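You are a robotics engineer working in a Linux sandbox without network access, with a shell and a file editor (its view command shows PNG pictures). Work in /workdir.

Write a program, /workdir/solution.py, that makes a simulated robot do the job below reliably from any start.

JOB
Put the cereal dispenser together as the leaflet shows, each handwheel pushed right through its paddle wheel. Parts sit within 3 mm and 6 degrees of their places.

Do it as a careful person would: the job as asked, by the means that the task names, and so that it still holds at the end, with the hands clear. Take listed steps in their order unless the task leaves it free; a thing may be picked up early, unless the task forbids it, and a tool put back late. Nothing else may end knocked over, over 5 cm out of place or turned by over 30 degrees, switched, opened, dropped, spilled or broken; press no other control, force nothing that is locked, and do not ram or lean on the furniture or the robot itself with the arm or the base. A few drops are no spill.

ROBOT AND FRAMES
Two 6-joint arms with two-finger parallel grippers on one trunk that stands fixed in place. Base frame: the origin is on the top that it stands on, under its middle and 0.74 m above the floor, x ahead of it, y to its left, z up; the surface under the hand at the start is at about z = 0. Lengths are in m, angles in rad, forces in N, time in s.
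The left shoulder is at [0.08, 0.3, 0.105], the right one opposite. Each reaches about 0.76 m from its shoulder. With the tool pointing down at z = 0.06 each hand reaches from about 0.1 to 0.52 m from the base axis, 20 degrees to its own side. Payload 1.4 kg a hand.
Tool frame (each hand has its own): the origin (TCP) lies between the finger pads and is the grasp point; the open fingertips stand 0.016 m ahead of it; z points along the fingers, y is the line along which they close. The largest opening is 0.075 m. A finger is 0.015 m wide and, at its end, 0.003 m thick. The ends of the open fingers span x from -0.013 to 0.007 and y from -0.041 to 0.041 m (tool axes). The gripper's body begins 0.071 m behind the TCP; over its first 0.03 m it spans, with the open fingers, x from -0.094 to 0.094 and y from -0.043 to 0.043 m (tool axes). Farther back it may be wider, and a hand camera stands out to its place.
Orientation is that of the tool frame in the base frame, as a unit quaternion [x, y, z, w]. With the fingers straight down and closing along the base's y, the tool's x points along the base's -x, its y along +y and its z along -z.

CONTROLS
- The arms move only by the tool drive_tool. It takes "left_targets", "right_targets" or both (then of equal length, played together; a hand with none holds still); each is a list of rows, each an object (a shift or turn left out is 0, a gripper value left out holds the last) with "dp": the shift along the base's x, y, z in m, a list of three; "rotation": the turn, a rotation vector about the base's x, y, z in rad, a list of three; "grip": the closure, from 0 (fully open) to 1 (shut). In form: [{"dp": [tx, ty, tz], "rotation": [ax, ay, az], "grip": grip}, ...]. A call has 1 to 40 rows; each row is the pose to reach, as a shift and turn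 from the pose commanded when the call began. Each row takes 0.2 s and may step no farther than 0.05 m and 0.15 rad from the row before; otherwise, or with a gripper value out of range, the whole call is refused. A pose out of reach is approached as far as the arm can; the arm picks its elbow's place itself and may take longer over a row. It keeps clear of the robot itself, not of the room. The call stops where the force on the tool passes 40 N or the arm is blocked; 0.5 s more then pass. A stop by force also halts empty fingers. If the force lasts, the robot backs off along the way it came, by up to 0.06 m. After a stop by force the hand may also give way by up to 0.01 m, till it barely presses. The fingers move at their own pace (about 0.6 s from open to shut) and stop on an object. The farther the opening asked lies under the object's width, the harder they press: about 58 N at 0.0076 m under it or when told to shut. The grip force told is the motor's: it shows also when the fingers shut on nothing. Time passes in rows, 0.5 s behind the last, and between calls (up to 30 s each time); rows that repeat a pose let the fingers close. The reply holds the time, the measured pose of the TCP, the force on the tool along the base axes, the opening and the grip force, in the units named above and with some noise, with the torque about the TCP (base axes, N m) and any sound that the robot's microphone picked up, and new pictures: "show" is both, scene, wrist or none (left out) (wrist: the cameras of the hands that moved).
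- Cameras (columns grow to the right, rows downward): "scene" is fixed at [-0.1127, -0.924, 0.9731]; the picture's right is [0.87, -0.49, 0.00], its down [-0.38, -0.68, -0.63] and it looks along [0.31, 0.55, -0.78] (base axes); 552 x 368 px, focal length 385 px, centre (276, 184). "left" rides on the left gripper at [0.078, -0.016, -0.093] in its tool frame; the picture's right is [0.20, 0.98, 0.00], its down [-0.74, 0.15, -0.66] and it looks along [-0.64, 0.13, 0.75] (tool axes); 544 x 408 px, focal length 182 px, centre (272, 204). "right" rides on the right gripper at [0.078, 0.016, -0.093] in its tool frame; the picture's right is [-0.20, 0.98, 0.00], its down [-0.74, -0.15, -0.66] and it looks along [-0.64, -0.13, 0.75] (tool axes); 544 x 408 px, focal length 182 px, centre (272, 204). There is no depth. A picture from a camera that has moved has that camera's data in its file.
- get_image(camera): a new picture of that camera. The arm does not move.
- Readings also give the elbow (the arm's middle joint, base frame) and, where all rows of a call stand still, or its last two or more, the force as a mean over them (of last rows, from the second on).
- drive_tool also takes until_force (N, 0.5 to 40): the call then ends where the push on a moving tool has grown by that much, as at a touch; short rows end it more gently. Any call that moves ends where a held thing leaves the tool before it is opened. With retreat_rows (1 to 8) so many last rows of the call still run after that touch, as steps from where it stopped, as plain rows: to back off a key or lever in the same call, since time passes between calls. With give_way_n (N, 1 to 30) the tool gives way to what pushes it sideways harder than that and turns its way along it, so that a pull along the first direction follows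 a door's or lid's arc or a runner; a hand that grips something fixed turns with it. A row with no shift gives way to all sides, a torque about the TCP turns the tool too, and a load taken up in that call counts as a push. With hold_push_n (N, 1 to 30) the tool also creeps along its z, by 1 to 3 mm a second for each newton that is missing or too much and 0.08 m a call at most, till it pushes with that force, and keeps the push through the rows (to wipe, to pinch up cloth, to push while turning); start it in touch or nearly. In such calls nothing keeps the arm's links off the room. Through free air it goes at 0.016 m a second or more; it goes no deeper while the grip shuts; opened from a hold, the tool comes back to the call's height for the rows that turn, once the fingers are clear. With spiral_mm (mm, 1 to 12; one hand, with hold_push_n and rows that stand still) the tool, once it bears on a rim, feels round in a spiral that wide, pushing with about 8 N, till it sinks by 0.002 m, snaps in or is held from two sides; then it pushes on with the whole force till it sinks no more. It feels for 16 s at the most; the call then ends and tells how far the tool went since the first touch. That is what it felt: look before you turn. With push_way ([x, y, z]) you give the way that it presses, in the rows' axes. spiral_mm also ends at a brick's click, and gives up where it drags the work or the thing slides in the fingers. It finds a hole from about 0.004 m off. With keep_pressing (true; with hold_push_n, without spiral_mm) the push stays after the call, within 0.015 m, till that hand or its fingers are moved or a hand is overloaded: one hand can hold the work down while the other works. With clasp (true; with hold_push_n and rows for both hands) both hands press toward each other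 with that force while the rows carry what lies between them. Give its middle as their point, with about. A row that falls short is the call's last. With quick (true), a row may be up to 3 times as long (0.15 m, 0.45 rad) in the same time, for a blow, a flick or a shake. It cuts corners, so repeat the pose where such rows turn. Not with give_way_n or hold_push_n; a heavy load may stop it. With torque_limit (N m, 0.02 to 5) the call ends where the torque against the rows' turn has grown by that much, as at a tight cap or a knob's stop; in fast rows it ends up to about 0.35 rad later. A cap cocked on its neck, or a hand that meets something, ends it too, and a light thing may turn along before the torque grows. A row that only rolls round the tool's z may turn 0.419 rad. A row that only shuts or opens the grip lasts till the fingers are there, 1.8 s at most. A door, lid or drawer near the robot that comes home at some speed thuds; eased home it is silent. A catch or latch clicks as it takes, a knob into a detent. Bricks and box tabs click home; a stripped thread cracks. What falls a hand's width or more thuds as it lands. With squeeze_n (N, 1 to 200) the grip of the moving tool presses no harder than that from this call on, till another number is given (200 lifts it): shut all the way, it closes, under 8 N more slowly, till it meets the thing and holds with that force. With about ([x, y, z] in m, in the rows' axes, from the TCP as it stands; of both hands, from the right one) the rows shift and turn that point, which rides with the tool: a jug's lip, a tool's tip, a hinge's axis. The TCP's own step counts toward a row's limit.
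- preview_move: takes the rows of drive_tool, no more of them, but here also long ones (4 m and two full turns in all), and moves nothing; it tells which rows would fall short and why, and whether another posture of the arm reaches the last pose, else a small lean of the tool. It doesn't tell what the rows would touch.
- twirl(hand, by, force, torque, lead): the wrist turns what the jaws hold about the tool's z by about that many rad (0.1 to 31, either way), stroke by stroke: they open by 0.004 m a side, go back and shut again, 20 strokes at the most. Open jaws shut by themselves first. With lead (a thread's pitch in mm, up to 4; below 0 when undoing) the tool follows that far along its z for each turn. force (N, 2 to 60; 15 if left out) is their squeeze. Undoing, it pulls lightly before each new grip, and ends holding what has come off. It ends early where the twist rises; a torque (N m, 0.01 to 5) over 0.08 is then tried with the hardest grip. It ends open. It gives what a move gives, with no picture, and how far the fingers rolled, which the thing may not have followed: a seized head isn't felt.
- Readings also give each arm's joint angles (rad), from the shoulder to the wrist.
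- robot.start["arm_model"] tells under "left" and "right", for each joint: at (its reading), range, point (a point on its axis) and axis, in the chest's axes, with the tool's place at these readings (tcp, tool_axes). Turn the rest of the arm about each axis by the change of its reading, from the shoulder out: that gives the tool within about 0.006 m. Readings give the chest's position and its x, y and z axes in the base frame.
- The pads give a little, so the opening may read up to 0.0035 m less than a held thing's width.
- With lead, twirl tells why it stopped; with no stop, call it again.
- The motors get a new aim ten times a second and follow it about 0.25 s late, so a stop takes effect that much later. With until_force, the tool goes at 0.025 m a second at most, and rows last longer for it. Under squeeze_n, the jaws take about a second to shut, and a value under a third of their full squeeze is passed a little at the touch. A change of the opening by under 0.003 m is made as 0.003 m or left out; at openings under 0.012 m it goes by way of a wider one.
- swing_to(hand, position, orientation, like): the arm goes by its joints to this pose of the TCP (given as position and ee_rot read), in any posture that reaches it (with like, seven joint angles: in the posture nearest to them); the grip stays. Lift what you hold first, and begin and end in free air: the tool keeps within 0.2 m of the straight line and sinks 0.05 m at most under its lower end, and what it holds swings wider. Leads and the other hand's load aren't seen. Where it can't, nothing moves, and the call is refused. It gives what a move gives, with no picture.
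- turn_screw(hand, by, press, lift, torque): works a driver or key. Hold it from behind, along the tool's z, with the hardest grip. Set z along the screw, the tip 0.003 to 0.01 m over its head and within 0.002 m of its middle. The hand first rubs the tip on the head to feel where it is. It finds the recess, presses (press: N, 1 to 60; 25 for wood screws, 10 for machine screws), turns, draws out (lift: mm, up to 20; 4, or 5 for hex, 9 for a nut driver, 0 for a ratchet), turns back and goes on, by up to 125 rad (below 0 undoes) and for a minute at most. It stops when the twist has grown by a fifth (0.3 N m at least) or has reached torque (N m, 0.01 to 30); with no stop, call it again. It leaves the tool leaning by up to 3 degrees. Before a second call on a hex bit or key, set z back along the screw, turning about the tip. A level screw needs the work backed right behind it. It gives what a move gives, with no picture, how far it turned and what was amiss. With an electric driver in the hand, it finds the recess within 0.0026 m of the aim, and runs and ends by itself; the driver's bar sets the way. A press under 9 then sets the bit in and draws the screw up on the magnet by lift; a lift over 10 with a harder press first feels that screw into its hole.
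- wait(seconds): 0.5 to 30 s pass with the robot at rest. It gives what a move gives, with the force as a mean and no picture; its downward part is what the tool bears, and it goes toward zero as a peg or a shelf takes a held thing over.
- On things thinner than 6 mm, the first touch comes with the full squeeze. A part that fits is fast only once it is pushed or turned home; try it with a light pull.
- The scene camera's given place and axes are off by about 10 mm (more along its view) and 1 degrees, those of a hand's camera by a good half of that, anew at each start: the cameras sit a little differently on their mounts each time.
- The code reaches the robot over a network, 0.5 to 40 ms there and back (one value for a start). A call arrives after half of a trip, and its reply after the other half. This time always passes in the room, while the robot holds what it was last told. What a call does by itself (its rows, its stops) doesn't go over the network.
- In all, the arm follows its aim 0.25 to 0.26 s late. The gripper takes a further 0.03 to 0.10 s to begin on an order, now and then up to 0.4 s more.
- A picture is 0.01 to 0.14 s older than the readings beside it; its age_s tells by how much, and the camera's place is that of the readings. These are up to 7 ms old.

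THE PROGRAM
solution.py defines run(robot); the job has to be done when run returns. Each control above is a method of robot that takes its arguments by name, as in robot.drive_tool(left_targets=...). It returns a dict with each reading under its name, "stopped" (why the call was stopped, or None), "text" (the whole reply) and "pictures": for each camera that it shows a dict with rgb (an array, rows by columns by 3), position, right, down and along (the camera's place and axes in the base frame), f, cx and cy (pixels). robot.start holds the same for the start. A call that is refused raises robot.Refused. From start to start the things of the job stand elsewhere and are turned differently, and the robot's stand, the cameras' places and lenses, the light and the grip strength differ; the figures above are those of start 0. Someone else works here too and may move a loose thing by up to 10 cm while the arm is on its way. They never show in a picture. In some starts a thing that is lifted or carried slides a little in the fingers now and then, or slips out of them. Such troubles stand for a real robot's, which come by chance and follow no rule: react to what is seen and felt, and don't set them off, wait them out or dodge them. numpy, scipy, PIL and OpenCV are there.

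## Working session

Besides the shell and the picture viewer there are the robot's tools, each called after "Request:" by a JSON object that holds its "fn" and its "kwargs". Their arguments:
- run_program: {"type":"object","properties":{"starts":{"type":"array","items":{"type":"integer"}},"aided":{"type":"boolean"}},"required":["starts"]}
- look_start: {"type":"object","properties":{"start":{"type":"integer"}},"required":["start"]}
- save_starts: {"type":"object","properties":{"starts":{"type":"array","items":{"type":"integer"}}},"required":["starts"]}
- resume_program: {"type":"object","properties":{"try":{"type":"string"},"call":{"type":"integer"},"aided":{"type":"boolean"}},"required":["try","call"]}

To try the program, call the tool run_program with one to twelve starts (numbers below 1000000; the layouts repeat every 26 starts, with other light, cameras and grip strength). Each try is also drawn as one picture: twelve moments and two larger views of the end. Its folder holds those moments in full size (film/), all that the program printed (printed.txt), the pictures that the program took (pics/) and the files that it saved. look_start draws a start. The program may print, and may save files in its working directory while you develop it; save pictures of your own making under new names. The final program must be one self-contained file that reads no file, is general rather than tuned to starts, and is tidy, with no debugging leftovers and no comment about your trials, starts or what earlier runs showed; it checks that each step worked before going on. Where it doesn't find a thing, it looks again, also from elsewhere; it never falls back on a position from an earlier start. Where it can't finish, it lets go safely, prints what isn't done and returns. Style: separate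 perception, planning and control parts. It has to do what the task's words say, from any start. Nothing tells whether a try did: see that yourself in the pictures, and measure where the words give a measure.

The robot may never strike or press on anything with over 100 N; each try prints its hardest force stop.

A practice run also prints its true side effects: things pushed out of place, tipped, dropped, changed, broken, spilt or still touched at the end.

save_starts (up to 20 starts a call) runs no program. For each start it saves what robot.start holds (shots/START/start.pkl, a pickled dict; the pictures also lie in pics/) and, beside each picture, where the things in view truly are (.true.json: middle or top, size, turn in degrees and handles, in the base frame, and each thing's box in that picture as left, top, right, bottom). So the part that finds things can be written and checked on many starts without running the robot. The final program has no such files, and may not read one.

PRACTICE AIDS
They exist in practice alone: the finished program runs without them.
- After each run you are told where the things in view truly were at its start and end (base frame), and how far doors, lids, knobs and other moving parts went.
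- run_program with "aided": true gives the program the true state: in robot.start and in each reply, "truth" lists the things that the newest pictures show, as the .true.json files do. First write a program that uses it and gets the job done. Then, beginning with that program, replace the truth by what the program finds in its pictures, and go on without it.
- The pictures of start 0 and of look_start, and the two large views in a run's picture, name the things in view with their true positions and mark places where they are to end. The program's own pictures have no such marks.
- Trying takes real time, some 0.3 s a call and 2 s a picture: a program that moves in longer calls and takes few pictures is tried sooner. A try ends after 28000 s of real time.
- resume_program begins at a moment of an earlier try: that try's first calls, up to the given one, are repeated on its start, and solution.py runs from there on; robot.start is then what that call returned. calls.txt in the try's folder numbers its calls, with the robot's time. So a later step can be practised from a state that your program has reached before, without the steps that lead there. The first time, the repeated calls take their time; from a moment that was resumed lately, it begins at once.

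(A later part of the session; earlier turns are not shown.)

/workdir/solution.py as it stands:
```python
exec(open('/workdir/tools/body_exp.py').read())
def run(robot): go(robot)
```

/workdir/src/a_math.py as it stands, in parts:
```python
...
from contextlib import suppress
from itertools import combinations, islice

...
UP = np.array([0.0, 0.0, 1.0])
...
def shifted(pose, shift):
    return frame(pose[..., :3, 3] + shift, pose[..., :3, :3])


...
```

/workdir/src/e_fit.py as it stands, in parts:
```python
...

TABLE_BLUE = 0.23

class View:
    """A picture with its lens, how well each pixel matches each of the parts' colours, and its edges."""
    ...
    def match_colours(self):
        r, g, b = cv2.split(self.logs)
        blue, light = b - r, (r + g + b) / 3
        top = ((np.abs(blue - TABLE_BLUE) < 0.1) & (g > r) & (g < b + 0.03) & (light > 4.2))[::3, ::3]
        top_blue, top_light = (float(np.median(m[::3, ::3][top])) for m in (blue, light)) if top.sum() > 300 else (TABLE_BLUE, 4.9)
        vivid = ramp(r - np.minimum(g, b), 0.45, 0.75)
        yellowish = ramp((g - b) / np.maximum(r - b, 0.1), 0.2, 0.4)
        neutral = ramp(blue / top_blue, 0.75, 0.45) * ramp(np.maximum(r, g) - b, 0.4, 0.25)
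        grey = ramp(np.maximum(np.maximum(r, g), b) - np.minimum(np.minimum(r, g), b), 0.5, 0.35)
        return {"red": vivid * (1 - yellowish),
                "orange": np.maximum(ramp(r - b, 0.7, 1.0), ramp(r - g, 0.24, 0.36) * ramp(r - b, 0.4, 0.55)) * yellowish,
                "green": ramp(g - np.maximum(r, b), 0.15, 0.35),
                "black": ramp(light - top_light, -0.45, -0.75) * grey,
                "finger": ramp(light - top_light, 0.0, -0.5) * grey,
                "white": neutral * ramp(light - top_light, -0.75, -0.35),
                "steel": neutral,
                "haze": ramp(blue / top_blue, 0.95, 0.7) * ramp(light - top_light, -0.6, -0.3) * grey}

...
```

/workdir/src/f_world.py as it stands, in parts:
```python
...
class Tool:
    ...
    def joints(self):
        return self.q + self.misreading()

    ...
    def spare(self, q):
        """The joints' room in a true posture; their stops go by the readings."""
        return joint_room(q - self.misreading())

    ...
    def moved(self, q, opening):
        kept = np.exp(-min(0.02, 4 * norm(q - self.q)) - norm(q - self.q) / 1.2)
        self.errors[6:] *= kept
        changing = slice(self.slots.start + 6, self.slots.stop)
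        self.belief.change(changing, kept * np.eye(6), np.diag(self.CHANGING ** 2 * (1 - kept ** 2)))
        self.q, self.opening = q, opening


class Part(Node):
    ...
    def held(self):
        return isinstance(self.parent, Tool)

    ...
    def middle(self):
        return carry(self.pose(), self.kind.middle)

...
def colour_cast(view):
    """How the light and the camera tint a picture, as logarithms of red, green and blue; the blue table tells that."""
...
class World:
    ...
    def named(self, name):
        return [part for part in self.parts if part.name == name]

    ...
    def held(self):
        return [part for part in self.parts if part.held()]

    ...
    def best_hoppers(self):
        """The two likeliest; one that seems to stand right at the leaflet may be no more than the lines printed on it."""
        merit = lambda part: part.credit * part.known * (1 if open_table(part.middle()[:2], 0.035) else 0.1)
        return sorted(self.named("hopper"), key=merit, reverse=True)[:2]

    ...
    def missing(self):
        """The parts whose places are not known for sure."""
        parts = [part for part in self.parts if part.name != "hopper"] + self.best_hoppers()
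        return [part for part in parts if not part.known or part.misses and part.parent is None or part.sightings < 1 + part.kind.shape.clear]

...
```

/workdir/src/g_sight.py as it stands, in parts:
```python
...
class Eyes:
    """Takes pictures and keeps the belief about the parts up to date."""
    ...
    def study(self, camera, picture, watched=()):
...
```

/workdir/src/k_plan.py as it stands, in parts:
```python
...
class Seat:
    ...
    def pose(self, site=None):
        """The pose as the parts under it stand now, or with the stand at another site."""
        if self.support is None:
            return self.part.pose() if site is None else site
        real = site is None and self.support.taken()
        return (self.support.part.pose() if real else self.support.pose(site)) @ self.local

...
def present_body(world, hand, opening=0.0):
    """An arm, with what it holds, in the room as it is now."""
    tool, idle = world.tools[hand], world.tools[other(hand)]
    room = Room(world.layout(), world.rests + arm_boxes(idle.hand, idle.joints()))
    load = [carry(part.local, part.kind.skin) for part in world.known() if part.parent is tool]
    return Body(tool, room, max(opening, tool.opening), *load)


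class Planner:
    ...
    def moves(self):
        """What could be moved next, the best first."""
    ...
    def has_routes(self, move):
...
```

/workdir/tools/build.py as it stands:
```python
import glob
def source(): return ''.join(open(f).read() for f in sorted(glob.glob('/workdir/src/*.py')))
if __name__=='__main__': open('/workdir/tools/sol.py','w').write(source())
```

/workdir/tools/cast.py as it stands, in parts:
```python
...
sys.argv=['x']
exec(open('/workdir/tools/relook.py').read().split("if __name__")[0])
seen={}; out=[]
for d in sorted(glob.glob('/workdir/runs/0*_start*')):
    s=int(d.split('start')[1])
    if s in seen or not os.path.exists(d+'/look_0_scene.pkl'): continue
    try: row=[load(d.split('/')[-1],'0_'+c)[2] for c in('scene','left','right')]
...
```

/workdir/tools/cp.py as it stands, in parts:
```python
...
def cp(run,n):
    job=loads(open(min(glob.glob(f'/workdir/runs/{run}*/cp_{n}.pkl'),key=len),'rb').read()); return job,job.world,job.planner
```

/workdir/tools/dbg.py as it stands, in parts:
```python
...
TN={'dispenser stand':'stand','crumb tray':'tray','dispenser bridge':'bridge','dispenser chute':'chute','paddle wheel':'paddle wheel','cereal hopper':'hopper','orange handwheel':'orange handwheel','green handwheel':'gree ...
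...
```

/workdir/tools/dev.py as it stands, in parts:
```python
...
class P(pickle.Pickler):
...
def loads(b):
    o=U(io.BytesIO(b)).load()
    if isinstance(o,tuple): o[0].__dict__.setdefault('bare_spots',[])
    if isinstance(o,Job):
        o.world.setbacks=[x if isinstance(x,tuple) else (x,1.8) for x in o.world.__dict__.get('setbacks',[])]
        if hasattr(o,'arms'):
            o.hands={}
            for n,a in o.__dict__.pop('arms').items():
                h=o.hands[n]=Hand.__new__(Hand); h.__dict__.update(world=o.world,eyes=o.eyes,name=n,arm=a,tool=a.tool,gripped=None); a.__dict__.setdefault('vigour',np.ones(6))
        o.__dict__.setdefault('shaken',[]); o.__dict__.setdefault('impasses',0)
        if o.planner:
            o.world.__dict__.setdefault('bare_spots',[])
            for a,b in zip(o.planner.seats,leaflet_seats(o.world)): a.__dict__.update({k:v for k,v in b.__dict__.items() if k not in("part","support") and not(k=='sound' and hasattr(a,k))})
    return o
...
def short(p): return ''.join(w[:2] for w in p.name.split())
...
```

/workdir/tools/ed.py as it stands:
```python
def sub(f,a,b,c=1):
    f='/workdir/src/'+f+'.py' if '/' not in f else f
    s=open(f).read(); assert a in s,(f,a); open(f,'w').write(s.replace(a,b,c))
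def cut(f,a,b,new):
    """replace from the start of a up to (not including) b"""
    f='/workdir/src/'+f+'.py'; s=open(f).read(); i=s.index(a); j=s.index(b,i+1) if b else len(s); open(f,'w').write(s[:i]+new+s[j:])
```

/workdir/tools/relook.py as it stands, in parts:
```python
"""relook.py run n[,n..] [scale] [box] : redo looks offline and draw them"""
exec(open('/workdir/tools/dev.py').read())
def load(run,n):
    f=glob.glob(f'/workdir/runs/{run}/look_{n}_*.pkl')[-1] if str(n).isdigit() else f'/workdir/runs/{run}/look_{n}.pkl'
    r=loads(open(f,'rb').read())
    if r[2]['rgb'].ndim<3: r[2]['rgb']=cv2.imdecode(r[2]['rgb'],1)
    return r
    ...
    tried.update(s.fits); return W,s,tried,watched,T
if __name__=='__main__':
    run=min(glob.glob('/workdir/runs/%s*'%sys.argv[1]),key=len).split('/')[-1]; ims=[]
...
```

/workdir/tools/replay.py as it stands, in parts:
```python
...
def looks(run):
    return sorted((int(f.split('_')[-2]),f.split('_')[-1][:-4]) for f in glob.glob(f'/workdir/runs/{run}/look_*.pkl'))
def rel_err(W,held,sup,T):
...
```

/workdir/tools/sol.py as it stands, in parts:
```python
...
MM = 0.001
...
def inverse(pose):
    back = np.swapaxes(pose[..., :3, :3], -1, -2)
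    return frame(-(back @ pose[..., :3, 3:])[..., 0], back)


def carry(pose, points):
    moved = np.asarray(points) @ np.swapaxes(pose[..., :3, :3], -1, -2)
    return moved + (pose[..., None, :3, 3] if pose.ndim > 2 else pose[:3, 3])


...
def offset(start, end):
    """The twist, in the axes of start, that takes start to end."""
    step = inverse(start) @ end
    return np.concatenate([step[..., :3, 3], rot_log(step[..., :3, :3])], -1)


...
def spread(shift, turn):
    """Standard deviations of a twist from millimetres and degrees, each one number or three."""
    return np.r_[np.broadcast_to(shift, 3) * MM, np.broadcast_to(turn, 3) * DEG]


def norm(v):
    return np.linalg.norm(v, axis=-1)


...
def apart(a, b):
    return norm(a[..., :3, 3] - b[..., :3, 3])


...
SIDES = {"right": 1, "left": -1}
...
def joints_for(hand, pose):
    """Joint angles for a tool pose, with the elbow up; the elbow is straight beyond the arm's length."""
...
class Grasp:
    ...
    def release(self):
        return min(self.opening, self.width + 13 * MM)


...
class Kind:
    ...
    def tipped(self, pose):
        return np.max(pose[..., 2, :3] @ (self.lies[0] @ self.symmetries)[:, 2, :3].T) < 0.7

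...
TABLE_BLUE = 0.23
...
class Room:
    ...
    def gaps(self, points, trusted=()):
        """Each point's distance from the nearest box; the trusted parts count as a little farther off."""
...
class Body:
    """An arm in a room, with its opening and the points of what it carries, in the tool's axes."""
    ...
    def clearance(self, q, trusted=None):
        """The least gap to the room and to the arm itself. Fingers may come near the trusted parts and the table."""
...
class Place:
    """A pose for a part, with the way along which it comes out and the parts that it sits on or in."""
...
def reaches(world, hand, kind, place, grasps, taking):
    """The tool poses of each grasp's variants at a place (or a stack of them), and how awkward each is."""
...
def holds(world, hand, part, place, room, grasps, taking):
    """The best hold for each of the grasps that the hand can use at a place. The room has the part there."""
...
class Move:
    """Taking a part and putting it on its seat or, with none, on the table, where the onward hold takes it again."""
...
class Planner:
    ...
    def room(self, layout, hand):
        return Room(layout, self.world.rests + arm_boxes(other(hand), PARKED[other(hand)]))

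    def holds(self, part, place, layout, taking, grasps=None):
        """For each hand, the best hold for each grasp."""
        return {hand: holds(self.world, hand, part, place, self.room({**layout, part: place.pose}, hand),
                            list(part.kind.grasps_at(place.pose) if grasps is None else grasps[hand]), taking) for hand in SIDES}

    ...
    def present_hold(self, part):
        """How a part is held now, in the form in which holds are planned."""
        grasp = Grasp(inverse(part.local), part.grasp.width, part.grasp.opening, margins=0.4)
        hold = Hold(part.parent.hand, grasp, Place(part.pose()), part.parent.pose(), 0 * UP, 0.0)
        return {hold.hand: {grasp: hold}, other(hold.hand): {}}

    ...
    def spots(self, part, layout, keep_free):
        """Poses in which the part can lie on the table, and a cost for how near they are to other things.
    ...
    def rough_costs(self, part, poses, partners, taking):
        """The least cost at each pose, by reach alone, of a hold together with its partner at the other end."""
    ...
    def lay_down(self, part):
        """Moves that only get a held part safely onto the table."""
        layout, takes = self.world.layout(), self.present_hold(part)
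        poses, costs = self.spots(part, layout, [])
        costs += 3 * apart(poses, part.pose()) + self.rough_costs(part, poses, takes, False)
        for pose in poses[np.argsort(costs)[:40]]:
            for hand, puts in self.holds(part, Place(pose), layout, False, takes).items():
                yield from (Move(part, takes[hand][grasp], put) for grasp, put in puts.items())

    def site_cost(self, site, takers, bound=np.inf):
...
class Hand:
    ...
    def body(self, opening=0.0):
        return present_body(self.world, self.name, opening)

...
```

```bash
cd /workdir; export OMP_NUM_THREADS=1 OPENBLAS_NUM_THREADS=1; python3 - <<'E'
exec(open('tools/ed.py').read())
sub('e_fit','''top = ((np.abs(blue - TABLE_BLUE) < 0.1) & (g > r)''','''top = ((blue > TABLE_BLUE - 0.08) & (blue < 0.65) & (g > r)''')
sub('/workdir/tools/dev.py','''    if isinstance(o,tuple): o[0].__dict__.setdefault('bare_spots',[])
''','''    if isinstance(o,tuple): o[0].__dict__.setdefault('bare_spots',[])
    w=o[0] if isinstance(o,tuple) else o.world; w.__dict__.setdefault('casts',{c:0.0 for c in w.cameras})
''')
E
python3 tools/build.py; grep -n "TN *=" tools/*.py | cut -c1-300; cat > tools/surv.py <<'E'
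"""surv.py variant run.. : redo the fixed survey offline"""
import sys
var,runs=sys.argv[1],sys.argv[2:]; sys.argv=['x']
exec(open('/workdir/tools/relook.py').read().split("if __name__")[0])
if var!='old': sol.TABLE_BLUE=float(var)
for run in runs:
    run=sorted(glob.glob('/workdir/runs/0*_start'+run),key=lambda d:-os.path.exists(d+'/look_0_scene.pkl'))[0].split('/')[-1]
    fs=sorted(glob.glob(f'/workdir/runs/{run}/look_*.pkl'),key=lambda f:(int(f.split('_')[-2]),['scene','left','right'].index(f.split('_')[-1][:-4])))[:10]
    L=[load(run,os.path.basename(f)[5:-4]) for f in fs]; W=L[0][0]
    if var!='old': W.casts={l[1]:colour_cast(View(l[2])) for l in L[:3]}
    else: sol.TABLE_BLUE=0.23
    eyes=Eyes(None,W); sup={}; T={}
    for w,cam,pic,watched,t in L:
        if w is not W:
            for h in SIDES: W.tools[h].moved(w.tools[h].q,w.tools[h].opening)
        s=eyes.study(cam,pic)
        if cam=='scene' and t: T=t
    good=bad=0; out=''; sg={}
    parts=[p for p in W.parts if p.name!='hopper']+W.best_hoppers()
    for p in parts:
        c=[t for t in T if TN.get(t['name'])==p.name]
        if not p.known: out+=' ?'+short(p); continue
        d=min([norm(p.middle()[:2]-t['centre'][:2]) for t in c],default=9)
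        if d>0.02: out+=' X%s(%d/%d)'%(short(p),min(d*1000,999),len(c))
        else: sg.setdefault(p.kind.shape.colour,[]).append(p.credit)
    print(var,run,'missing',len(W.missing()),out,'|',' '.join('%s %d'%(k,sum(v)) for k,v in sorted(sg.items())),flush=True)
E
time python3 tools/surv.py 0.23 396; time python3 tools/surv.py old 396
```

```text
tools/dbg.py:5:TN={'dispenser stand':'stand','crumb tray':'tray','dispenser bridge':'bridge','dispenser chute':'chute','paddle wheel':'paddle wheel','cereal hopper':'hopper','orange handwheel':'orange handwheel','green handwheel':'green handwheel','orange hopper lid':'orange lid','green hopper lid':
0.23 092_start396 missing 0  | black 922 green 108 haze 564 orange 477 red 288 steel 1030 white 457
old 092_start396 missing 2  ?ch ?ch | black 935 green 170 haze 520 orange 467 red 305 steel 884
real	0m5.136s
user	0m4.756s
sys	0m0.203s

real	0m6.423s
user	0m6.262s
sys	0m0.079s
```

```bash
cd /workdir; export OMP_NUM_THREADS=1 OPENBLAS_NUM_THREADS=1; S=$(ls -d runs/0[6-9]*_start*/look_0_scene.pkl | sed 's/.*start//;s/\/.*//' | sort -nu | tail -64 | tr '\n' ' '); echo $S; (for v in old 0.23; do python3 tools/surv.py $v $S > /tmp/s_$v.txt 2>&1; done) & (for v in 0.19 0.28; do python3 tools/surv.py $v $S > /tmp/s_$v.txt 2>&1; done); wait; tail -qn1 /tmp/s_*.txt
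```

```text
337 338 339 340 341 343 344 345 346 347 348 349 350 351 352 353 354 355 356 358 359 361 362 363 365 366 367 369 370 371 372 373 374 375 376 377 378 379 380 381 382 383 384 385 387 388 389 390 391 392 393 395 396 397 398 399 400 401 402 403 404 405 406 407
Still running in the background as job /tmp/bash_jobs.1000/3e85399ef0ae (pid 25569).
```

```bash
cd /workdir; python3 - <<'E'
import re,collections
for v in ('old','0.19','0.23','0.28'):
    L=open(f'/tmp/s_{v}.txt').read().strip().split('\n'); c=collections.Counter(); bad=[]
    for l in L:
        if 'missing' not in l: print('??',l[:200]); continue
        a,b=l.split('|'); c['missing']+=int(a.split()[3]); w=b.split()
        for k,x in zip(w[::2],w[1::2]): c[k]+=int(x)
        f=[x for x in a.split()[4:] if not x.endswith('/0)')]
        if f: bad.append(a.split()[1][-3:]+':'+','.join(f))
    print(v,len(L),dict(c)); print('  ',' '.join(bad))
E
```

```text
old 64 {'missing': 15, 'black': 57812, 'green': 12608, 'haze': 32785, 'orange': 28826, 'red': 21003, 'steel': 50827, 'white': 25772}
   337:Xch(275/1) 339:Xtr(32/1),Xpawh(26/2),?ch,Xgrha(30/1),Xgrli(29/1),Xho(27/2) 341:Xtr(22/1),Xgrha(20/1),Xgrli(20/1) 344:Xgrha(38/1) 345:?ch,?ch,?pawh 349:Xtr(30/1),Xpawh(21/2),Xgrha(25/1) 350:Xtr(20/1) 352:Xtr(22/1),Xgrha(20/1) 363:?ch,?grli 365:Xtr(32/1),Xch(24/2),Xpawh(26/2),Xgrha(30/1),Xgrli(28/1),Xho(26/2) 366:Xbr(23/1),Xorha(21/1),Xorli(21/1) 367:Xtr(22/1),Xgrha(20/1),Xgrli(20/1) 375:Xtr(29/1),Xpawh(23/2),Xgrha(27/1),Xgrli(23/1),Xho(20/2) 378:Xtr(28/1),Xch(342/1),Xgrha(24/1),Xgrli(23/1) 379:Xtr(32/1),Xpawh(23/2),Xch(23/2),Xgrha(26/1),Xgrli(28/1),Xho(24/2) 385:Xtr(999/1),?br,Xpawh(601/1) 387:Xbr(108/1) 388:Xch(391/1) 389:?grli 391:Xtr(32/1),Xpawh(27/2),Xch(24/2),Xgrha(30/1),Xgrli(29/1),Xho(26/2) 393:Xtr(23/1),Xgrha(21/1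),Xgrli(21/1) 396:?ch,?ch 399:Xch(436/1) 400:Xtr(20/1),?ch 401:Xtr(28/1),Xpawh(22/2),Xgrha(26/1),Xgrli(23/1),Xho(22/2) 402:Xgrha(22/1) 404:Xtr(24/1),Xgrha(22/1),Xgrli(21/1),Xho(24/2) 405:Xtr(31/1),Xch(22/2),Xpawh(23/2),Xgrha(25/1),Xgrli(27/1),Xho(22/2)
0.19 64 {'missing': 7, 'black': 59459, 'green': 12449, 'haze': 32533, 'orange': 29209, 'red': 21441, 'steel': 51009, 'white': 26940}
   337:Xch(275/1) 339:Xst(20/1),Xtr(36/1),Xpawh(29/2),Xch(26/2),Xgrha(33/1),Xgrli(32/1),Xho(31/2),Xho(20/2) 341:Xtr(23/1),Xgrha(21/1),Xgrli(21/1) 344:Xgrha(37/1) 349:Xtr(26/1),Xpawh(20/2),Xgrha(23/1),Xgrli(20/1),Xho(20/2) 350:Xtr(21/1) 352:Xtr(22/1),Xgrha(20/1),Xho(20/2) 353:Xtr(28/1),Xpawh(24/2),Xch(23/2),Xgrha(27/1),Xgrli(29/1),Xho(24/2) 363:?ch,?grli 365:Xtr(32/1),Xch(25/2),Xpawh(26/2),Xgrha(31/1),Xgrli(29/1),Xho(27/2) 367:Xtr(23/1),Xgrha(20/1),Xgrli(21/1) 375:Xtr(29/1),Xpawh(23/2),Xgrha(27/1),Xgrli(23/1),Xho(20/2) 376:Xgrha(21/1) 378:Xtr(22/1),Xch(340/1),Xgrha(20/1) 379:Xtr(32/1),Xpawh(24/2),Xch(23/2),Xgrha(26/1),Xgrli(29/1),Xho(24/2) 385:Xtr(999/1),?br,Xpawh(601/1) 387:Xbr(107/1) 388:Xch(392/1) 389:?grli 391:Xtr(32/1),Xpawh(27/2),Xch(24/2),Xgrha(30/1),Xgrli(29/1),Xho(26/2) 393:Xtr(24/1),Xgrha(22/1),Xgrli(22/1),Xho(21/2) 399:Xch(436/1) 401:Xtr(27/1),Xpawh(21/2),Xgrha(24/1),Xgrli(21/1),Xho(21/2) 402:Xgrha(24/1) 404:Xtr(25/1),Xgrha(22/1),Xgrli(21/1),Xho(23/2) 405:Xtr(33/1),Xch(24/2),Xpawh(25/2),Xgrha(28/1),Xgrli(30/1),Xho(27/2)
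0.23 64 {'missing': 7, 'black': 57937, 'green': 12042, 'haze': 31757, 'orange': 29257, 'red': 21071, 'steel': 51183, 'white': 27682}
   337:Xch(275/1) 339:Xst(20/1),Xtr(35/1),Xpawh(29/2),Xch(26/2),Xgrha(33/1),Xgrli(32/1),Xho(31/2),Xho(20/2) 341:Xtr(22/1),Xgrha(20/1),Xgrli(20/1) 349:Xtr(31/1),Xch(20/2),Xpawh(23/2),Xgrha(26/1),Xgrli(23/1),Xho(23/2) 350:Xtr(22/1),Xgrli(20/1) 352:Xtr(22/1),Xgrha(20/1),Xho(20/2) 353:Xtr(32/1),Xpawh(25/2),Xch(22/2),Xgrha(25/1),Xgrli(27/1),Xho(21/2) 356:Xbr(113/1) 363:?ch,?grli 365:Xtr(32/1),Xch(24/2),Xpawh(26/2),Xgrha(30/1),Xgrli(28/1),Xho(28/2) 367:Xtr(23/1),Xgrha(20/1),Xgrli(20/1) 375:Xtr(29/1),Xpawh(23/2),Xgrha(27/1),Xgrli(23/1),Xho(20/2) 376:Xgrha(20/1) 378:Xtr(24/1),Xch(342/1),Xgrha(22/1),Xgrli(20/1),Xho(21/2) 379:Xtr(32/1),Xpawh(24/2),Xch(23/2),Xgrha(26/1),Xgrli(29/1),Xho(24/2) 385:Xtr(999/1),?br,Xpawh(599/1) 387:Xbr(105/1) 388:Xch(392/1) 389:?grli 391:Xtr(32/1),Xpawh(27/2),Xch(24/2),Xgrha(31/1),Xgrli(29/1),Xho(26/2) 393:Xtr(23/1),Xgrha(21/1),Xgrli(21/1),Xho(20/2) 399:Xch(436/1) 400:Xtr(27/1),Xgrli(25/1) 401:Xtr(28/1),Xpawh(22/2),Xgrha(26/1),Xgrli(23/1),Xho(22/2) 402:Xgrha(24/1),Xho(20/2) 404:Xtr(24/1),Xgrha(22/1),Xgrli(21/1),Xho(24/2) 405:Xtr(25/1),Xgrha(20/1),Xgrli(21/1)
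0.28 64 {'missing': 5, 'black': 59047, 'green': 12274, 'haze': 32019, 'orange': 28738, 'red': 20203, 'steel': 51530, 'white': 28693}
   337:Xch(275/1) 339:Xtr(35/1),Xpawh(28/2),Xch(26/2),Xgrha(33/1),Xgrli(31/1),Xho(28/2) 341:Xtr(23/1),Xgrha(21/1),Xgrli(21/1) 349:Xtr(28/1),Xpawh(23/2),Xgrha(25/1),Xgrli(22/1),Xho(22/2) 350:Xtr(22/1),Xgrli(20/1) 352:Xtr(22/1),Xgrha(21/1),Xho(21/2) 353:Xtr(23/1),Xpawh(24/2),Xch(23/2),Xgrha(27/1),Xgrli(30/1),Xho(24/2) 356:Xbr(116/1) 363:?grli 365:Xtr(33/1),Xch(25/2),Xpawh(26/2),Xgrha(31/1),Xgrli(29/1),Xho(28/2) 366:Xbr(26/1),Xorha(23/1),Xorli(23/1),Xpawh(21/2) 367:Xtr(23/1),Xgrha(20/1),Xgrli(21/1) 375:Xtr(29/1),Xpawh(23/2),Xgrha(26/1),Xgrli(23/1),Xho(20/2) 376:Xgrha(21/1) 378:Xtr(22/1),Xch(341/1),Xgrha(20/1) 379:Xtr(31/1),Xpawh(23/2),Xch(22/2),Xgrha(26/1),Xgrli(28/1),Xho(23/2) 385:Xpawh(592/1) 387:Xbr(106/1) 388:Xch(392/1) 389:?grli 391:Xtr(32/1),Xpawh(27/2),Xch(24/2),Xgrha(31/1),Xgrli(29/1),Xho(26/2) 393:Xtr(24/1),Xgrha(22/1),Xgrli(22/1),Xho(21/2) 399:Xch(435/1) 401:Xtr(29/1),Xpawh(23/2),Xgrha(26/1),Xgrli(23/1),Xho(23/2) 402:Xgrha(22/1) 404:Xtr(24/1),Xgrha(22/1),Xgrli(21/1),Xho(24/2) 405:Xtr(32/1),Xch(23/2),Xpawh(24/2),Xgrha(28/1),Xgrli(29/1),Xho(24/2)
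```

```bash
cd /workdir; export OMP_NUM_THREADS=1 OPENBLAS_NUM_THREADS=1; python3 - <<'E'
exec(open('tools/ed.py').read())
sub('e_fit','TABLE_BLUE = 0.23','TABLE_BLUE = 0.27')
sub('/workdir/tools/surv.py','''        if cam=='scene' and t: T=t
''','''        if cam=='scene' and t: T=t
        if os.environ.get('P'):
            p=W.named(os.environ['P'])[0]; f=s.fits.get(p)
            print(cam,p.known,(p.middle()/MM).round(),f and (round(f.support,2),f.size,f.unproven,f.proofs.round(1)),[x['centre'] for x in t or [] if TN.get(x['name'])==p.name])
''')
E
python3 tools/build.py; P=bridge python3 tools/surv.py 0.27 356; P=bridge python3 tools/surv.py old 356;  P=bridge python3 tools/surv.py 0.27 387; P=bridge python3 tools/surv.py 0.27 385
```

```text
scene False [0. 0. 0.] None [[0.301, 0.292, 0.006]]
left False [0. 0. 0.] None [[0.301, 0.292, 0.006]]
right False [0. 0. 0.] None [[0.301, 0.292, 0.006]]
left True [308. 292.   6.] (np.float64(0.6), np.float64(379.6947897928839), array([False, False, False]), array([ 90.1,  87.3, 165. ])) [[0.301, 0.292, 0.006]]
left True [309. 292.   6.] (np.float64(0.65), np.float64(364.6145444152229), array([False, False, False]), array([ 65.5, 124.1, 175. ])) [[0.301, 0.292, 0.006]]
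right True [309. 289.   6.] (np.float64(0.65), np.float64(125.50330025124127), array([False, False, False]), array([13. , 54.5, 58.2])) [[0.301, 0.292, 0.006]]
right True [309. 289.   6.] (np.float64(0.76), np.float64(152.77778985445818), array([False, False, False]), array([13.5, 84.4, 88.2])) [[0.301, 0.292, 0.006]]
right True [309. 290.   6.] None [[0.301, 0.292, 0.006]]
right True [309. 289.   6.] None [[0.301, 0.292, 0.006]]
scene True [309. 289.   6.] (np.float64(0.38), np.float64(21.878463645015522), array([False, False, False]), array([1.4, 3.9, 4.9])) [[0.301, 0.292, 0.006]]
0.27 071_start356 missing 0  | black 707 green 376 haze 416 orange 466 red 257 steel 463 white 420
scene False [0. 0. 0.] None [[0.301, 0.292, 0.006]]
left False [0. 0. 0.] None [[0.301, 0.292, 0.006]]
right False [0. 0. 0.] None [[0.301, 0.292, 0.006]]
left True [308. 292.   6.] (np.float64(0.6), np.float64(379.708618664155), array([False, False, False]), array([ 89.9,  86.9, 164.5])) [[0.301, 0.292, 0.006]]
left True [309. 291.   6.] (np.float64(0.65), np.float64(364.5906210684571), array([False, False, False]), array([ 65.4, 124.4, 175.2])) [[0.301, 0.292, 0.006]]
right True [309. 289.   6.] (np.float64(0.65), np.float64(125.47871793358608), array([False, False, False]), array([13.1, 54.8, 58.7])) [[0.301, 0.292, 0.006]]
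right True [309. 289.   6.] (np.float64(0.76), np.float64(153.6745804119542), array([False, False, False]), array([13.6, 85.5, 89.4])) [[0.301, 0.292, 0.006]]
right True [309. 290.   6.] None [[0.301, 0.292, 0.006]]
right True [309. 289.   6.] None [[0.301, 0.292, 0.006]]
scene True [309. 290.   6.] None [[0.301, 0.292, 0.006]]
old 071_start356 missing 0  | black 695 green 394 haze 421 orange 457 red 262 steel 461 white 427
scene True [158. 298.   6.] (np.float64(0.47), np.float64(96.25773265099912), array([False, False, False]), array([ 7.7, 25. , 28.6])) [[0.28, 0.289, 0.006]]
left True [188. 280.   6.] (np.float64(0.34), np.float64(70.71533808808886), array([False, False, False]), array([12. ,  1.4, 13.3])) [[0.28, 0.289, 0.006]]
right True [182. 293.   6.] None [[0.28, 0.289, 0.006]]
left True [181. 329.   6.] (np.float64(0.45), np.float64(195.77348053751527), array([False, False, False]), array([26.5, 33.1, 58.4])) [[0.28, 0.289, 0.006]]
left True [180. 330.   6.] None [[0.28, 0.289, 0.006]]
right True [180. 326.   6.] (np.float64(0.42), np.float64(62.11164179349877), array([False, False, False]), array([ 2.3, 15.5, 15.9])) [[0.28, 0.289, 0.006]]
right True [181. 324.   6.] (np.float64(0.67), np.float64(54.66929488120614), array([False, False, False]), array([ 2.9, 26.5, 27.2])) [[0.28, 0.289, 0.006]]
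right True [181. 323.   6.] None [[0.28, 0.289, 0.006]]
right True [181. 321.   6.] None [[0.28, 0.289, 0.006]]
scene True [181. 321.   6.] (np.float64(0.51), np.float64(73.25368664241977), array([False, False, False]), array([ 3.8, 23.6, 24.6])) [[0.28, 0.289, 0.006]]
0.27 086_start387 missing 0  Xbr(103/1) | black 239 green 391 haze 630 orange 215 red 294 steel 398 white 409
scene False [0. 0. 0.] None [[0.328, 0.289, 0.006]]
left False [0. 0. 0.] None [[0.328, 0.289, 0.006]]
right False [0. 0. 0.] None [[0.328, 0.289, 0.006]]
left False [0. 0. 0.] None [[0.328, 0.289, 0.006]]
left False [0. 0. 0.] None [[0.328, 0.289, 0.006]]
right False [0. 0. 0.] None [[0.328, 0.289, 0.006]]
right False [0. 0. 0.] None [[0.328, 0.289, 0.006]]
right False [0. 0. 0.] None [[0.328, 0.289, 0.006]]
right False [0. 0. 0.] None [[0.328, 0.289, 0.006]]
scene False [0. 0. 0.] None [[0.328, 0.289, 0.006]]
0.27 086_start385 missing 1  Xtr(999/1) ?br Xpawh(601/1) | green 366 haze 388 orange 358 red 118 steel 644 white 346
```

```bash
cd /workdir; cat tools/sm; grep -E "TROUBLE|LOST|FOUND|STOP|FINISH|END" runs/086_start385/log.txt | cut -c1-200; echo; grep -E "TROUBLE|LOST|FOUND|STOP|FINISH|END" runs/086_start387/log.txt | cut -c1-200; head -40 runs/086_start385/log.txt | grep look | cut -c1-200
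```

```text
#!/bin/bash
# sm run : one summary per start
for d in /workdir/runs/$1*; do echo "== $(basename $d) $(tail -1 $d/log.txt | cut -c1-10)"; python3 - $d <<'P'
import sys,re
out=[];end=[]
for l in open(sys.argv[1]+'/log.txt'):
    w=l.split()
    if len(w)<3: continue
    if w[2]=='MOVE':
        m=re.match(r'.*MOVE (.*) (left|right) \S+ (seat)?',l); out.append(''.join(x[0] for x in m[1].split()) if ' ' in m[1] else m[1][:2]); out[-1]+=('' if m[3] else '>')+m[2][0].upper()
    elif w[2] in('TROUBLE','STOPPING'): out.append('\n  !%s %s\n '%(w[0],l.split(w[2])[1].split(' T [')[0].strip()[:100]))
    elif w[2]=='FINISHED': out.append('FIN')
    elif w[2]=='END':
        v=[float(x) for x in l.split('[')[1].split(']')[0].split()]; e=sum(x*x for x in v)**.5; end.append('%s%.1f'%(w[3],e)+('/'+w[-1] if float(w[-1])>.7 else ''))
txt=' '.join(out).split('\n'); res=[]; last=None; n=0
for t in txt:
    key=re.sub(r'!\d+ ','',t).strip()
    if t.strip().startswith('!'):
        if key==last: n+=1; res[-1]=first+' x%d'%(n+1); continue
        last=key; n=0; first=t; res.append(t)
    elif len(t.split())>1 or not res: res.append(t); last=None
print(' '+'\n'.join(res)); print('  END',' '.join(end))
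P
grep -v "^Trying" $d/printed.txt | tail -3 | cut -c1-200; done
156   365 TROUBLE the bridge is not where it was T [-534.2  120.6    6. ] yaw 59 tilt 0 z [0.0, 0.012] bel [61. -9.  2.] st [0.3, -0.198]
560  1184 FINISHED
564  1194 END tr [ 1.  -0.2 -0. ] yaw 0.0 tilt 0 bel 0.22
564  1194 END br [-0.8  1.2  0. ] yaw 0.0 tilt 0 bel 0.20
564  1194 END ch [-1.8  0.7  0. ] yaw 0.0 tilt 0 bel 0.31
564  1194 END ch [-0.8  1.7  0. ] yaw 1.0 tilt 0 bel 0.29
564  1194 END pawh [-2.  -0.2 -0. ] yaw 0.0 tilt 90 bel 0.10
564  1194 END pawh [-1.   0.8 -0. ] yaw 1.0 tilt 90 bel 0.11
564  1194 END orha [-1.8 -0.2 -0. ] yaw -6.0 tilt 91 bel 0.36
564  1194 END grha [-0.7  0.8 -0. ] yaw 1.0 tilt 91 bel 0.42
564  1194 END ho [-0.7  1.6  0. ] yaw 0.0 tilt 0 bel 0.22
564  1194 END ho [-1.   0.8  0. ] yaw 1.0 tilt 0 bel 0.31
564  1194 END orli [-0.7  1.6 -0. ] yaw 0.0 tilt 0 bel 0.32
564  1194 END grli [-1.   0.8 -0. ] yaw 1.0 tilt 0 bel 0.22

139   325 FOUND bridge left [292. 287.   6.] T [-466.1   67.5    6. ] yaw 72 tilt 0 z [0.0, 0.012] bel [-2. -4.  0.] st [0.278, -0.182]
579  1252 FINISHED
583  1263 END tr [ 0.9 -1.1 -0. ] yaw 0.0 tilt 0 bel 0.20
583  1263 END br [ 1.  -0.1  0. ] yaw 0.0 tilt 0 bel 0.31
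583  1263 END ch [0.5 0.3 0. ] yaw 0.0 tilt 0 bel 0.29
583  1263 END ch [ 0.5 -0.4  0. ] yaw 0.0 tilt 0 bel 0.22
583  1263 END pawh [ 0.6  1.3 -0. ] yaw 0.0 tilt 90 bel 0.20
583  1263 END pawh [ 0.4 -1.4 -0. ] yaw 0.0 tilt 90 bel 0.10
583  1263 END orha [ 0.1  0.4 -0. ] yaw 0.0 tilt 91 bel 0.31
583  1263 END grha [-0.  -1.3 -0. ] yaw -1.0 tilt 91 bel 0.40
583  1263 END ho [0.6 1.3 0. ] yaw 0.0 tilt 0 bel 0.19
583  1263 END ho [ 0.5 -0.4  0. ] yaw 0.0 tilt 0 bel 0.42
583  1263 END orli [ 0.6  1.3 -0. ] yaw -1.0 tilt 0 bel 0.46
583  1263 END grli [-0.5 -0.3 -0. ] yaw 0.0 tilt 0 bel 0.39
  0     0  look scene  +st 0.48/215 +tr 0.40/80 +pawh 0.41/50 +orli 0.67/63 +grli 0.64/44
  0     0  look left 
  0     0  look right  +ho 0.37/231
  4     9  look left  +st 0.40/191 +ch 0.50/130 +orha 0.70/73 +ho 0.45/127
  6    14  look left  !tr 0.23/194 !orha 0.44/64
  9    22  look right 
 11    25  look right 
 13    29  look right  +ch 0.65/214 +pawh 0.51/166 +grha 0.55/61
 15    32  look right 
 17    35  look scene 
 19    41  look left 
 22    51  look right  +ho 0.38/71
 24    56  look right 
 26    62  look right  !ho 0.30/166
 27    62  look scene 
 30    71  look left  !tr 0.31/70 +br 0.64/108
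 32    75  look left  !tr 0.07/158
 34    78  look left 
 36    83  look left  +ho 0.41/127 +ho 0.40/137
 37    83  look scene  +tr 0.42/33
 40    95  look right  !tr 0.05/107
 42    98  look right  !tr 0.06/179
 44   103  look right 
 47   115  look left  !ho 0.10/65
 48   115  look scene  +tr 0.41/33
 50   120  look left  +tr 0.59/59 !ho 0.09/94 !ho 0.14/104
 53   137  look right  st 0.56/208
 55   141  look right  st 0.53/559
 59   150  look right  st 0.48/467
 80   173  look right  st 0.48/434
 84   180  look right  st 0.53/488
```

```bash
cd /workdir; tools/sm 092_start396; awk '$1>=255' runs/092_start396/log.txt | grep -v "^.*look" | cut -c1-220 | head -50; sed -n 100,194p src/k_plan.py
```

```text
== 092_start396 267   672 
 st>R trR br>L 
  !260 the bridge does not come down on the table
  !263 the hands find no way to put the bridge in
  END tr1.4 ch208.3/9.00 ch294.8/9.00 pawh315.6/9.00 pawh398.5/9.00 orha330.9/9.00 grha366.9/9.00 ho219.9/9.00 ho247.7/9.00 orli397.4/9.00 grli415.8/9.00
Not done, or not in its place: bridge, chute, chute, paddle wheel, paddle wheel, orange handwheel, green handwheel, hopper, hopper, orange lid, green lid.
258   642   glide err [ -2.  -14.1  42.1] [-5.6  0.3 -0.3] F [-3.4, 3.8, 24.1]
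259   649   glide err [ -1.9 -13.   43.3] [-5.   1.2 -0.4] F [-2.9, 3.2, 25.7]
260   653   glide err [ -6.    0.3 -18. ] [ 0.9  4.  -0.4] F [-0.7, -0.6, 1.6]
260   653 TROUBLE the bridge does not come down on the table T [-140.9 -222.8   60. ] yaw -75 tilt 18 z [0.01, 0.11] bel [  6. -20. -11.] st [0.329, -0.278]
263   653 CHECKPOINT 
263   653 STOPPING the hands find no way to put the bridge in
267   672    misfit@0 0.7 -0.1 [ 0.3 -0.4 -0.2 -0.2 -0.1 -0.1]
267   672 END tr [ 1.1 -0.9 -0. ] yaw 0.0 tilt 0 bel 0.13
267   672 END ch [-121.3 -132.1 -106. ] yaw 11.0 tilt 0 bel 9.00
267   672 END ch [-241.3 -132.1 -106. ] yaw 11.0 tilt 0 bel 9.00
267   672 END pawh [-186.8 -213.7 -138. ] yaw 10.0 tilt 90 bel 9.00
267   672 END pawh [-306.8 -213.7 -138. ] yaw 10.0 tilt 90 bel 9.00
267   672 END orha [-263.8 -142.4 -140. ] yaw 7.0 tilt 90 bel 9.00
267   672 END grha [ 334.8  -54.2 -140. ] yaw 7.0 tilt 90 bel 9.00
267   672 END ho [-140.5  -32.7 -166. ] yaw 10.0 tilt 0 bel 9.00
267   672 END ho [ 137.6  122.  -166. ] yaw 12.0 tilt 0 bel 9.00
267   672 END orli [-272.   -20.6 -289. ] yaw 2.0 tilt 0 bel 9.00
267   672 END grli [ 291.5   66.3 -289. ] yaw 17.0 tilt 0 bel 9.00
        """Whether the support has been pushed out of true, as a light one is by a shaft that misses its hole."""
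        return self.sideways and self.support.part.belied

    def pose(self, site=None):
        """The pose as the parts under it stand now, or with the stand at another site."""
        if self.support is None:
            return self.part.pose() if site is None else site
        real = site is None and self.support.taken()
        return (self.support.part.pose() if real else self.support.pose(site)) @ self.local

    def direction(self):
        return self.pose()[:3, :3] @ unit(self.way)

    def pose_at(self, gap):
        return shifted(self.pose(), gap * self.direction())

    def stages(self):
        """Gaps to reach in turn, past the rim and home, each with its feels and the shortfalls that are snug and enough."""
        beyond, snug, enough = np.array((4, 1.2, 3) if self.shallow else (7, 2.8, 3.5)) * MM
        return (self.depth - beyond, self.feels, snug, enough), (0.0, self.feels, self.snug, self.slack)

    def across(self, radii, angles):
        """Shifts across the way."""
        return np.stack([radii * np.cos(angles), radii * np.sin(angles)], -1) @ np.linalg.svd(self.direction()[None])[2][1:]

    def next_aim(self):
        """Where to try next: the middle now and then, else each side in turn. A shaft aims high, as its hole can only rise."""
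        self.attempts += 1
        if self.sideways:
            return self.pose()[:3, :3] @ SHAFT_AIMS[(self.attempts - 1) % len(SHAFT_AIMS)]
        return self.across((self.attempts % 4 != 1) * 2.4 * MM, 2.3 * self.attempts)

    def spiral(self, middle, inner, outer):
        """Poses that go once round a pose, ever wider and back to it; on a shallow seat they turn to and fro as well."""
        count = int(3.5 * (inner + outer) / (1.5 * MM)) + 2
        shifts = self.across(np.r_[np.linspace(inner, outer, count), outer / 2, 0], np.r_[np.linspace(0, 7, count), 7.5, 0])
        wiggles = self.shallow * 3 * DEG * np.r_[np.sin(0.9 * np.arange(count + 1)), 0]
        return shifted(middle @ turned(rot_z(wiggles)), shifts)

    def off_centre(self):
        """How far the play of the parts under it has shifted the seat sideways."""
        return (self.pose() - self.pose(self.place().supports[-1].pose()))[:3, 3] * [1, 1, 0]

    def misfit(self, gap):
        """How far the part's leading end is off its pose at that gap: across the way at most, and along it."""
        skin, along = self.part.kind.skin, self.direction()
        heights = skin @ unit(self.way)
        leading = skin[heights < heights.min() + 8 * MM]
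        errors = carry(self.part.pose(), leading) - carry(self.pose_at(gap), leading)
        return norm(errors - np.outer(errors @ along, along)).max(), (np.mean(errors @ along) + np.max(errors @ along)) / 2

    def fault(self):
        """How far the part sits off its seat, as a share of what can be told from a fit; a wheel may have any spin."""
        error = offset(self.local, self.part.local)
        error[4] *= "wheel" not in self.part.name
        error[:2] *= 0.6 if self.shallow else 1
        perched = self.misfit(0.0)[1] / (0.5 * self.depth) if self.shallow else 0.0
        return max(norm(error[:3]) / (3 * MM), norm(error[3:]) / (6 * DEG), perched)

    def place(self, site=None):
        pose, supports, seat = self.pose(site), [], self.support
        while seat:
            supports, seat = supports + [seat.part], seat.support
        return Place(pose, pose[:3, :3] @ self.way, supports)


def touching(hand, seat, tools):
    """Shifts tool poses along a handwheel's axis till the nearly shut fingers just touch its knob."""
    balls, face = gripper_balls(hand, PUSH_OPENING)[:FINGER_COUNT], KNOB_FACE * MM
    x, y, z = np.moveaxis(carry(inverse(seat.pose()) @ tools, balls[:, :3]), -1, 0)
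    deepest = np.max(y + balls[:, 3], -1, where=np.hypot(x, z) < KNOB_RADIUS * MM + balls[:, 3] / 2, initial=face)
    return shifted(tools, (deepest - face)[..., None] * seat.direction())


def leaflet_seats(world):
    """The seats in the leaflet's order; the stand's x runs from its orange label to its green one."""
    def twins(name):
        return sorted(world.named(name), key=lambda part: carry(inverse(stand.part.pose()), part.middle())[0])

    def coloured(name):
        return world.named("orange " + name) + world.named("green " + name)

    stand = Seat(world.named("stand")[0], None, at(), (0, 0, 0), 0)
    tray = Seat(world.named("tray")[0], stand, at(z=16), (0, 0, 20), 5, (), 3, 8)
    bridge = Seat(world.named("bridge")[0], stand, at(z=116), (0, 0, 29), 20)
    chutes = [Seat(part, bridge, at(x, 0, -10), (0, 0, 25), 16) for part, x in zip(twins("chute"), (-WINDOW_X, WINDOW_X))]
    paddles = [Seat(part, chute, at(z=51), (0, 0, 42), 22) for part, chute in zip(twins("paddle wheel"), chutes)]
    wheels = [Seat(part, chute, at(0, -10.3, HOLE_Z), (0, -70, 0), 61, FIRMLY, 2.8, 10)
              for part, chute in zip(coloured("handwheel"), chutes)]
    hoppers = [Seat(part, chute, at(z=60), (0, 0, 17), 6, GENTLY, 2.5, 3, 2.5) for part, chute in zip(twins("hopper"), chutes)]
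    lids = [Seat(part, hopper, at(z=123), (0, 0, 16), 7, GENTLY, 2.5, 3, -2.5) for part, hopper in zip(coloured("lid"), hoppers)]
    return [tray, bridge] + chutes + paddles + wheels + hoppers + lids


class Move:
```

```bash
cd /workdir; export OMP_NUM_THREADS=1 OPENBLAS_NUM_THREADS=1; cat tools/cp.py; sed -n 1,84p src/k_plan.py; cat > /tmp/d1.py <<'E'
exec(open('/workdir/tools/cp.py').read())
job=cp('092_start396',263); W=job.world; P=job.planner
part=W.held()[0]; print(part.name,(part.middle()/MM).round(),part.kind.tipped(part.pose()),np.degrees(np.arccos(part.pose()[2,2])))
print('local',offset(inverse(part.grasp.pose),part.local)/spread(1,1), part.parent.joints()/DEG, part.parent.spare(part.parent.joints()))
b=present_body(W,part.parent.hand); print('clear',b.clearance(part.parent.joints()[None]))
for W.caution in (1,0.45):
    ms=list(islice(P.moves(),40)); print(len(ms),[P.has_routes(m) for m in ms[:6]])
E
python3 /tmp/d1.py
```

```text
exec(open('/workdir/tools/dev.py').read())
def cp(run,n):
    job=loads(open(min(glob.glob(f'/workdir/runs/{run}*/cp_{n}.pkl'),key=len),'rb').read()); return job,job.world,job.planner


# ======================================================================================
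# Planning: how to hold a part
# ======================================================================================

LEAST_GAP, LEAST_ROOM, LIFT = 5 * MM, 0.06, 0.025 * UP


class Place:
    """A pose for a part, with the way along which it comes out and the parts that it sits on or in."""

    def __init__(self, pose, way=LIFT, supports=()):
        self.pose, self.way, self.supports = pose, way, tuple(supports)


class Hold:
    """A way for a hand to hold a part at a place. The empty hand comes and goes by the shift back."""

    def __init__(self, hand, grasp, place, tool, back, cost):
        self.hand, self.grasp, self.place, self.tool, self.back, self.cost = hand, grasp, place, tool, back, cost


def reaches(world, hand, kind, place, grasps, taking):
    """The tool poses of each grasp's variants at a place (or a stack of them), and how awkward each is."""
    slants = kind.slants_at(place.pose) if taking and not place.supports else np.zeros(1)
    tips = at(z=14) @ turned(rot_x(slants)) @ at(z=-14)
    variants = kind.symmetries[:, None] @ np.array([g.pose for g in grasps])[:, None, None] @ tips
    tools = place.pose[..., None, None, None, :, :] @ variants
    q, lifted = (joints_for(hand, pose) for pose in (tools, shifted(tools, place.way)))
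    spare = np.minimum(world.tools[hand].spare(q), world.tools[hand].spare(lifted))
    costs = (np.array([g.cost for g in grasps])[:, None, None] + np.abs(slants) / (8 * DEG)
             + 2 * ramp(spare, 0.25, LEAST_ROOM) ** 2 + 0.6 * (q[..., 4] - np.pi / 2) ** 2 + 0.05 * q[..., 5] ** 2)
    for failed, gravity in world.setbacks:
        unlike = (apart(tools, failed.tool) / 0.03) ** 2 + (angle_between(tools, failed.tool) / (20 * DEG)) ** 2
        costs += (failed.hand == hand) * gravity * np.exp(-unlike)
    costs[(spare < LEAST_ROOM * min(grasps[0].margins, world.caution)) | (tools[..., 2, 2] > -0.2)] = np.inf
    return tools.reshape(tools.shape[:-4] + (-1, 4, 4)), costs.reshape(costs.shape[:-2] + (-1,))


def holds(world, hand, part, place, room, grasps, taking):
    """The best hold for each of the grasps that the hand can use at a place. The room has the part there."""
    found = {}
    if not grasps:
        return found
    tools, costs = reaches(world, hand, part.kind, place, grasps, taking)
    openings = np.array([g.opening if taking else g.release() for g in grasps])
    top = carry(place.pose, part.kind.skin)[:, 2].max()
    for opening in set(openings):
        which, variant = np.nonzero(np.isfinite(costs) & (openings == opening)[:, None])
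        if not len(which):
            continue
        tool, body = tools[which, variant], Body(world.tools[hand], room, opening)
        rise = np.maximum(top - carry(tool, [[0, 0, 0.016]])[:, :, 2], 0) + 0.012
        backs = [rise * UP, rise * tool[:, :3, 2] / np.minimum(tool[:, 2:3, 2], -0.5)]
        if part.kind.tipped(place.pose):
            backs.append(0 * rise + 0.04 * place.pose[:3, 2] + 0.015 * UP)
        for back in backs:
            q = joints_for(hand, np.stack([shifted(tool, shift) for shift in (0, back / 2, back, place.way / 2, place.way)]))
            gap = body.clearance(q.reshape(-1, 6), (part,) + place.supports).reshape(5, -1).min(0)
            spare = body.spare(q[2])
            total = costs[which, variant] + 3 * ramp(gap, 0.012, LEAST_GAP) ** 2 + ramp(spare, 0.15, 0.03)
            for k in np.flatnonzero((gap > LEAST_GAP * min(grasps[0].margins, world.caution)) & (spare > 0.03)):
                grasp = grasps[which[k]]
                if grasp not in found or total[k] < found[grasp].cost:
                    found[grasp] = Hold(hand, grasp, place, tool[k], back[k], total[k])
    return found


# ======================================================================================
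# Planning: the leaflet's steps, and what to move next
# ======================================================================================

GENTLY, FIRMLY = ((2.2, 2.5), (3.4, 2.5), (4.6, 2.5)), ((2, 4), (3.5, 5))
SHAFT_AIMS = np.array([(0, 0, 1), (2.2, 0, 1), (-2.2, 0, 1), (0, 0, 3), (4, 0, 1.5), (-4, 0, 1.5), (0, 0, -1.2)]) * MM
PUSH_OPENING, RUN_UP, STAND_OFF = 9 * MM, 14 * MM, 36 * MM


class Seat:
    """Where a part belongs on its support. It comes in against the way, engaging over the last depth of it.

    Till it is snug, the hand feels round in spirals, each with a radius and an aim beyond the seat; a part that has
    none is set between rails. The hand lets go if no more than the slack is left. A leaning tool aims ahead by the
    lead, as it sags under a load and gives way when it presses. All is in millimetres. As a part may perch on theTraceback (most recent call last):
  File "/tmp/d1.py", line 2, in <module>
    job=cp('092_start396',263); W=job.world; P=job.planner
                                  ^^^^^^^^^
AttributeError: 'tuple' object has no attribute 'world'
```

```bash
cd /workdir; export OMP_NUM_THREADS=1 OPENBLAS_NUM_THREADS=1; sed -i "s/job=cp('092_start396',263); W=job.world; P=job.planner/job,W,P=cp('092_start396',263)/" /tmp/d1.py; cat >> /tmp/d1.py <<'E'
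layout, takes = W.layout(), P.present_hold(part)
poses, costs = P.spots(part, layout, []); print(len(poses))
rc=P.rough_costs(part, poses, takes, False); print(np.isfinite(rc).sum())
costs+=rc+3*apart(poses,part.pose())
for pose in poses[np.argsort(costs)[:6]]:
    g=list(takes[part.parent.hand]); tools,c=reaches(W,part.parent.hand,part.kind,Place(pose),g,False)
    k=np.argmin(c[0]); room=P.room({**layout,part:pose},part.parent.hand); body=Body(part.parent,room,g[0].release())
    q=joints_for(part.parent.hand,tools[0,k][None]); cen=carry(tools[0,k],body.balls[:,:3])
    print(pose[:3,3].round(3),c.round(1),body.clearance(q,(part,)),(cen[:,2]-body.balls[:,3]).min(),(room.gaps(cen)-body.balls[:,3]).round(4).min())
E
python3 /tmp/d1.py
```

```text
bridge [ 113. -113.   49.] False 15.99327101539251
local [   0.78    0.35    2.9   -51.73   -4.33 -171.28] [ 85.43  29.65  81.51  64.64  82.78 -84.42] 0.35323545176501336
clear [0.]
0 []
0 []
846
285
[0.28 0.22 0.01] [[inf 0.1 inf inf]] [0.] -0.00416671718696829 0.0049
[ 0.2  -0.2   0.01] [[0.2 inf inf inf]] [0.] -0.00416671718696829 0.0049
[0.28 0.2  0.01] [[inf 0.1 inf inf]] [0.] -0.00416671718696829 0.0049
[0.28 0.24 0.01] [[inf 0.1 inf inf]] [0.] -0.00416671718696829 0.0049
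[0.28 0.24 0.01] [[inf 0.1 inf inf]] [0.] -0.00416671718696829 0.0049
[0.3  0.24 0.01] [[inf 0.1 inf inf]] [0.] -0.00416671718696829 0.0049
```

```bash
cd /workdir; export OMP_NUM_THREADS=1 OPENBLAS_NUM_THREADS=1; python3 - <<'E'
exec(open('tools/ed.py').read())
sub('k_plan','''        """Moves that only get a held part safely onto the table."""''','''        """Moves that only get a held part safely onto the table; if the fingers stand out below it, to just above it."""''')
sub('k_plan','''        for pose in poses[np.argsort(costs)[:40]]:
            for hand, puts in self.holds(part, Place(pose), layout, False, takes).items():
                yield from (Move(part, takes[hand][grasp], put) for grasp, put in puts.items())
''','''        for height, pose in product((0.0, 0.006, 0.014), poses[np.argsort(costs)[:40]]):
            for hand, puts in self.holds(part, Place(shifted(pose, height * UP)), layout, False, takes).items():
                yield from (Move(part, takes[hand][grasp], put) for grasp, put in puts.items())
''')
E
grep -n "itertools" src/a_math.py; sed -i 's/from itertools import combinations, islice/from itertools import combinations, islice, product/' src/a_math.py; python3 tools/build.py; python3 /tmp/d1.py | head -6; cp tools/devsol.py solution.py; cat solution.py
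```

```text
3:from itertools import combinations, islice
bridge [ 113. -113.   49.] False 15.99327101539251
local [   0.78    0.35    2.9   -51.73   -4.33 -171.28] [ 85.43  29.65  81.51  64.64  82.78 -84.42] 0.35323545176501336
clear [0.]
40 [True, True, True, True, True, True]
40 [True, True, True, True, True, True]
846
exec(open('/workdir/tools/dev.py').read())
def run(robot): dev_run(robot)
```

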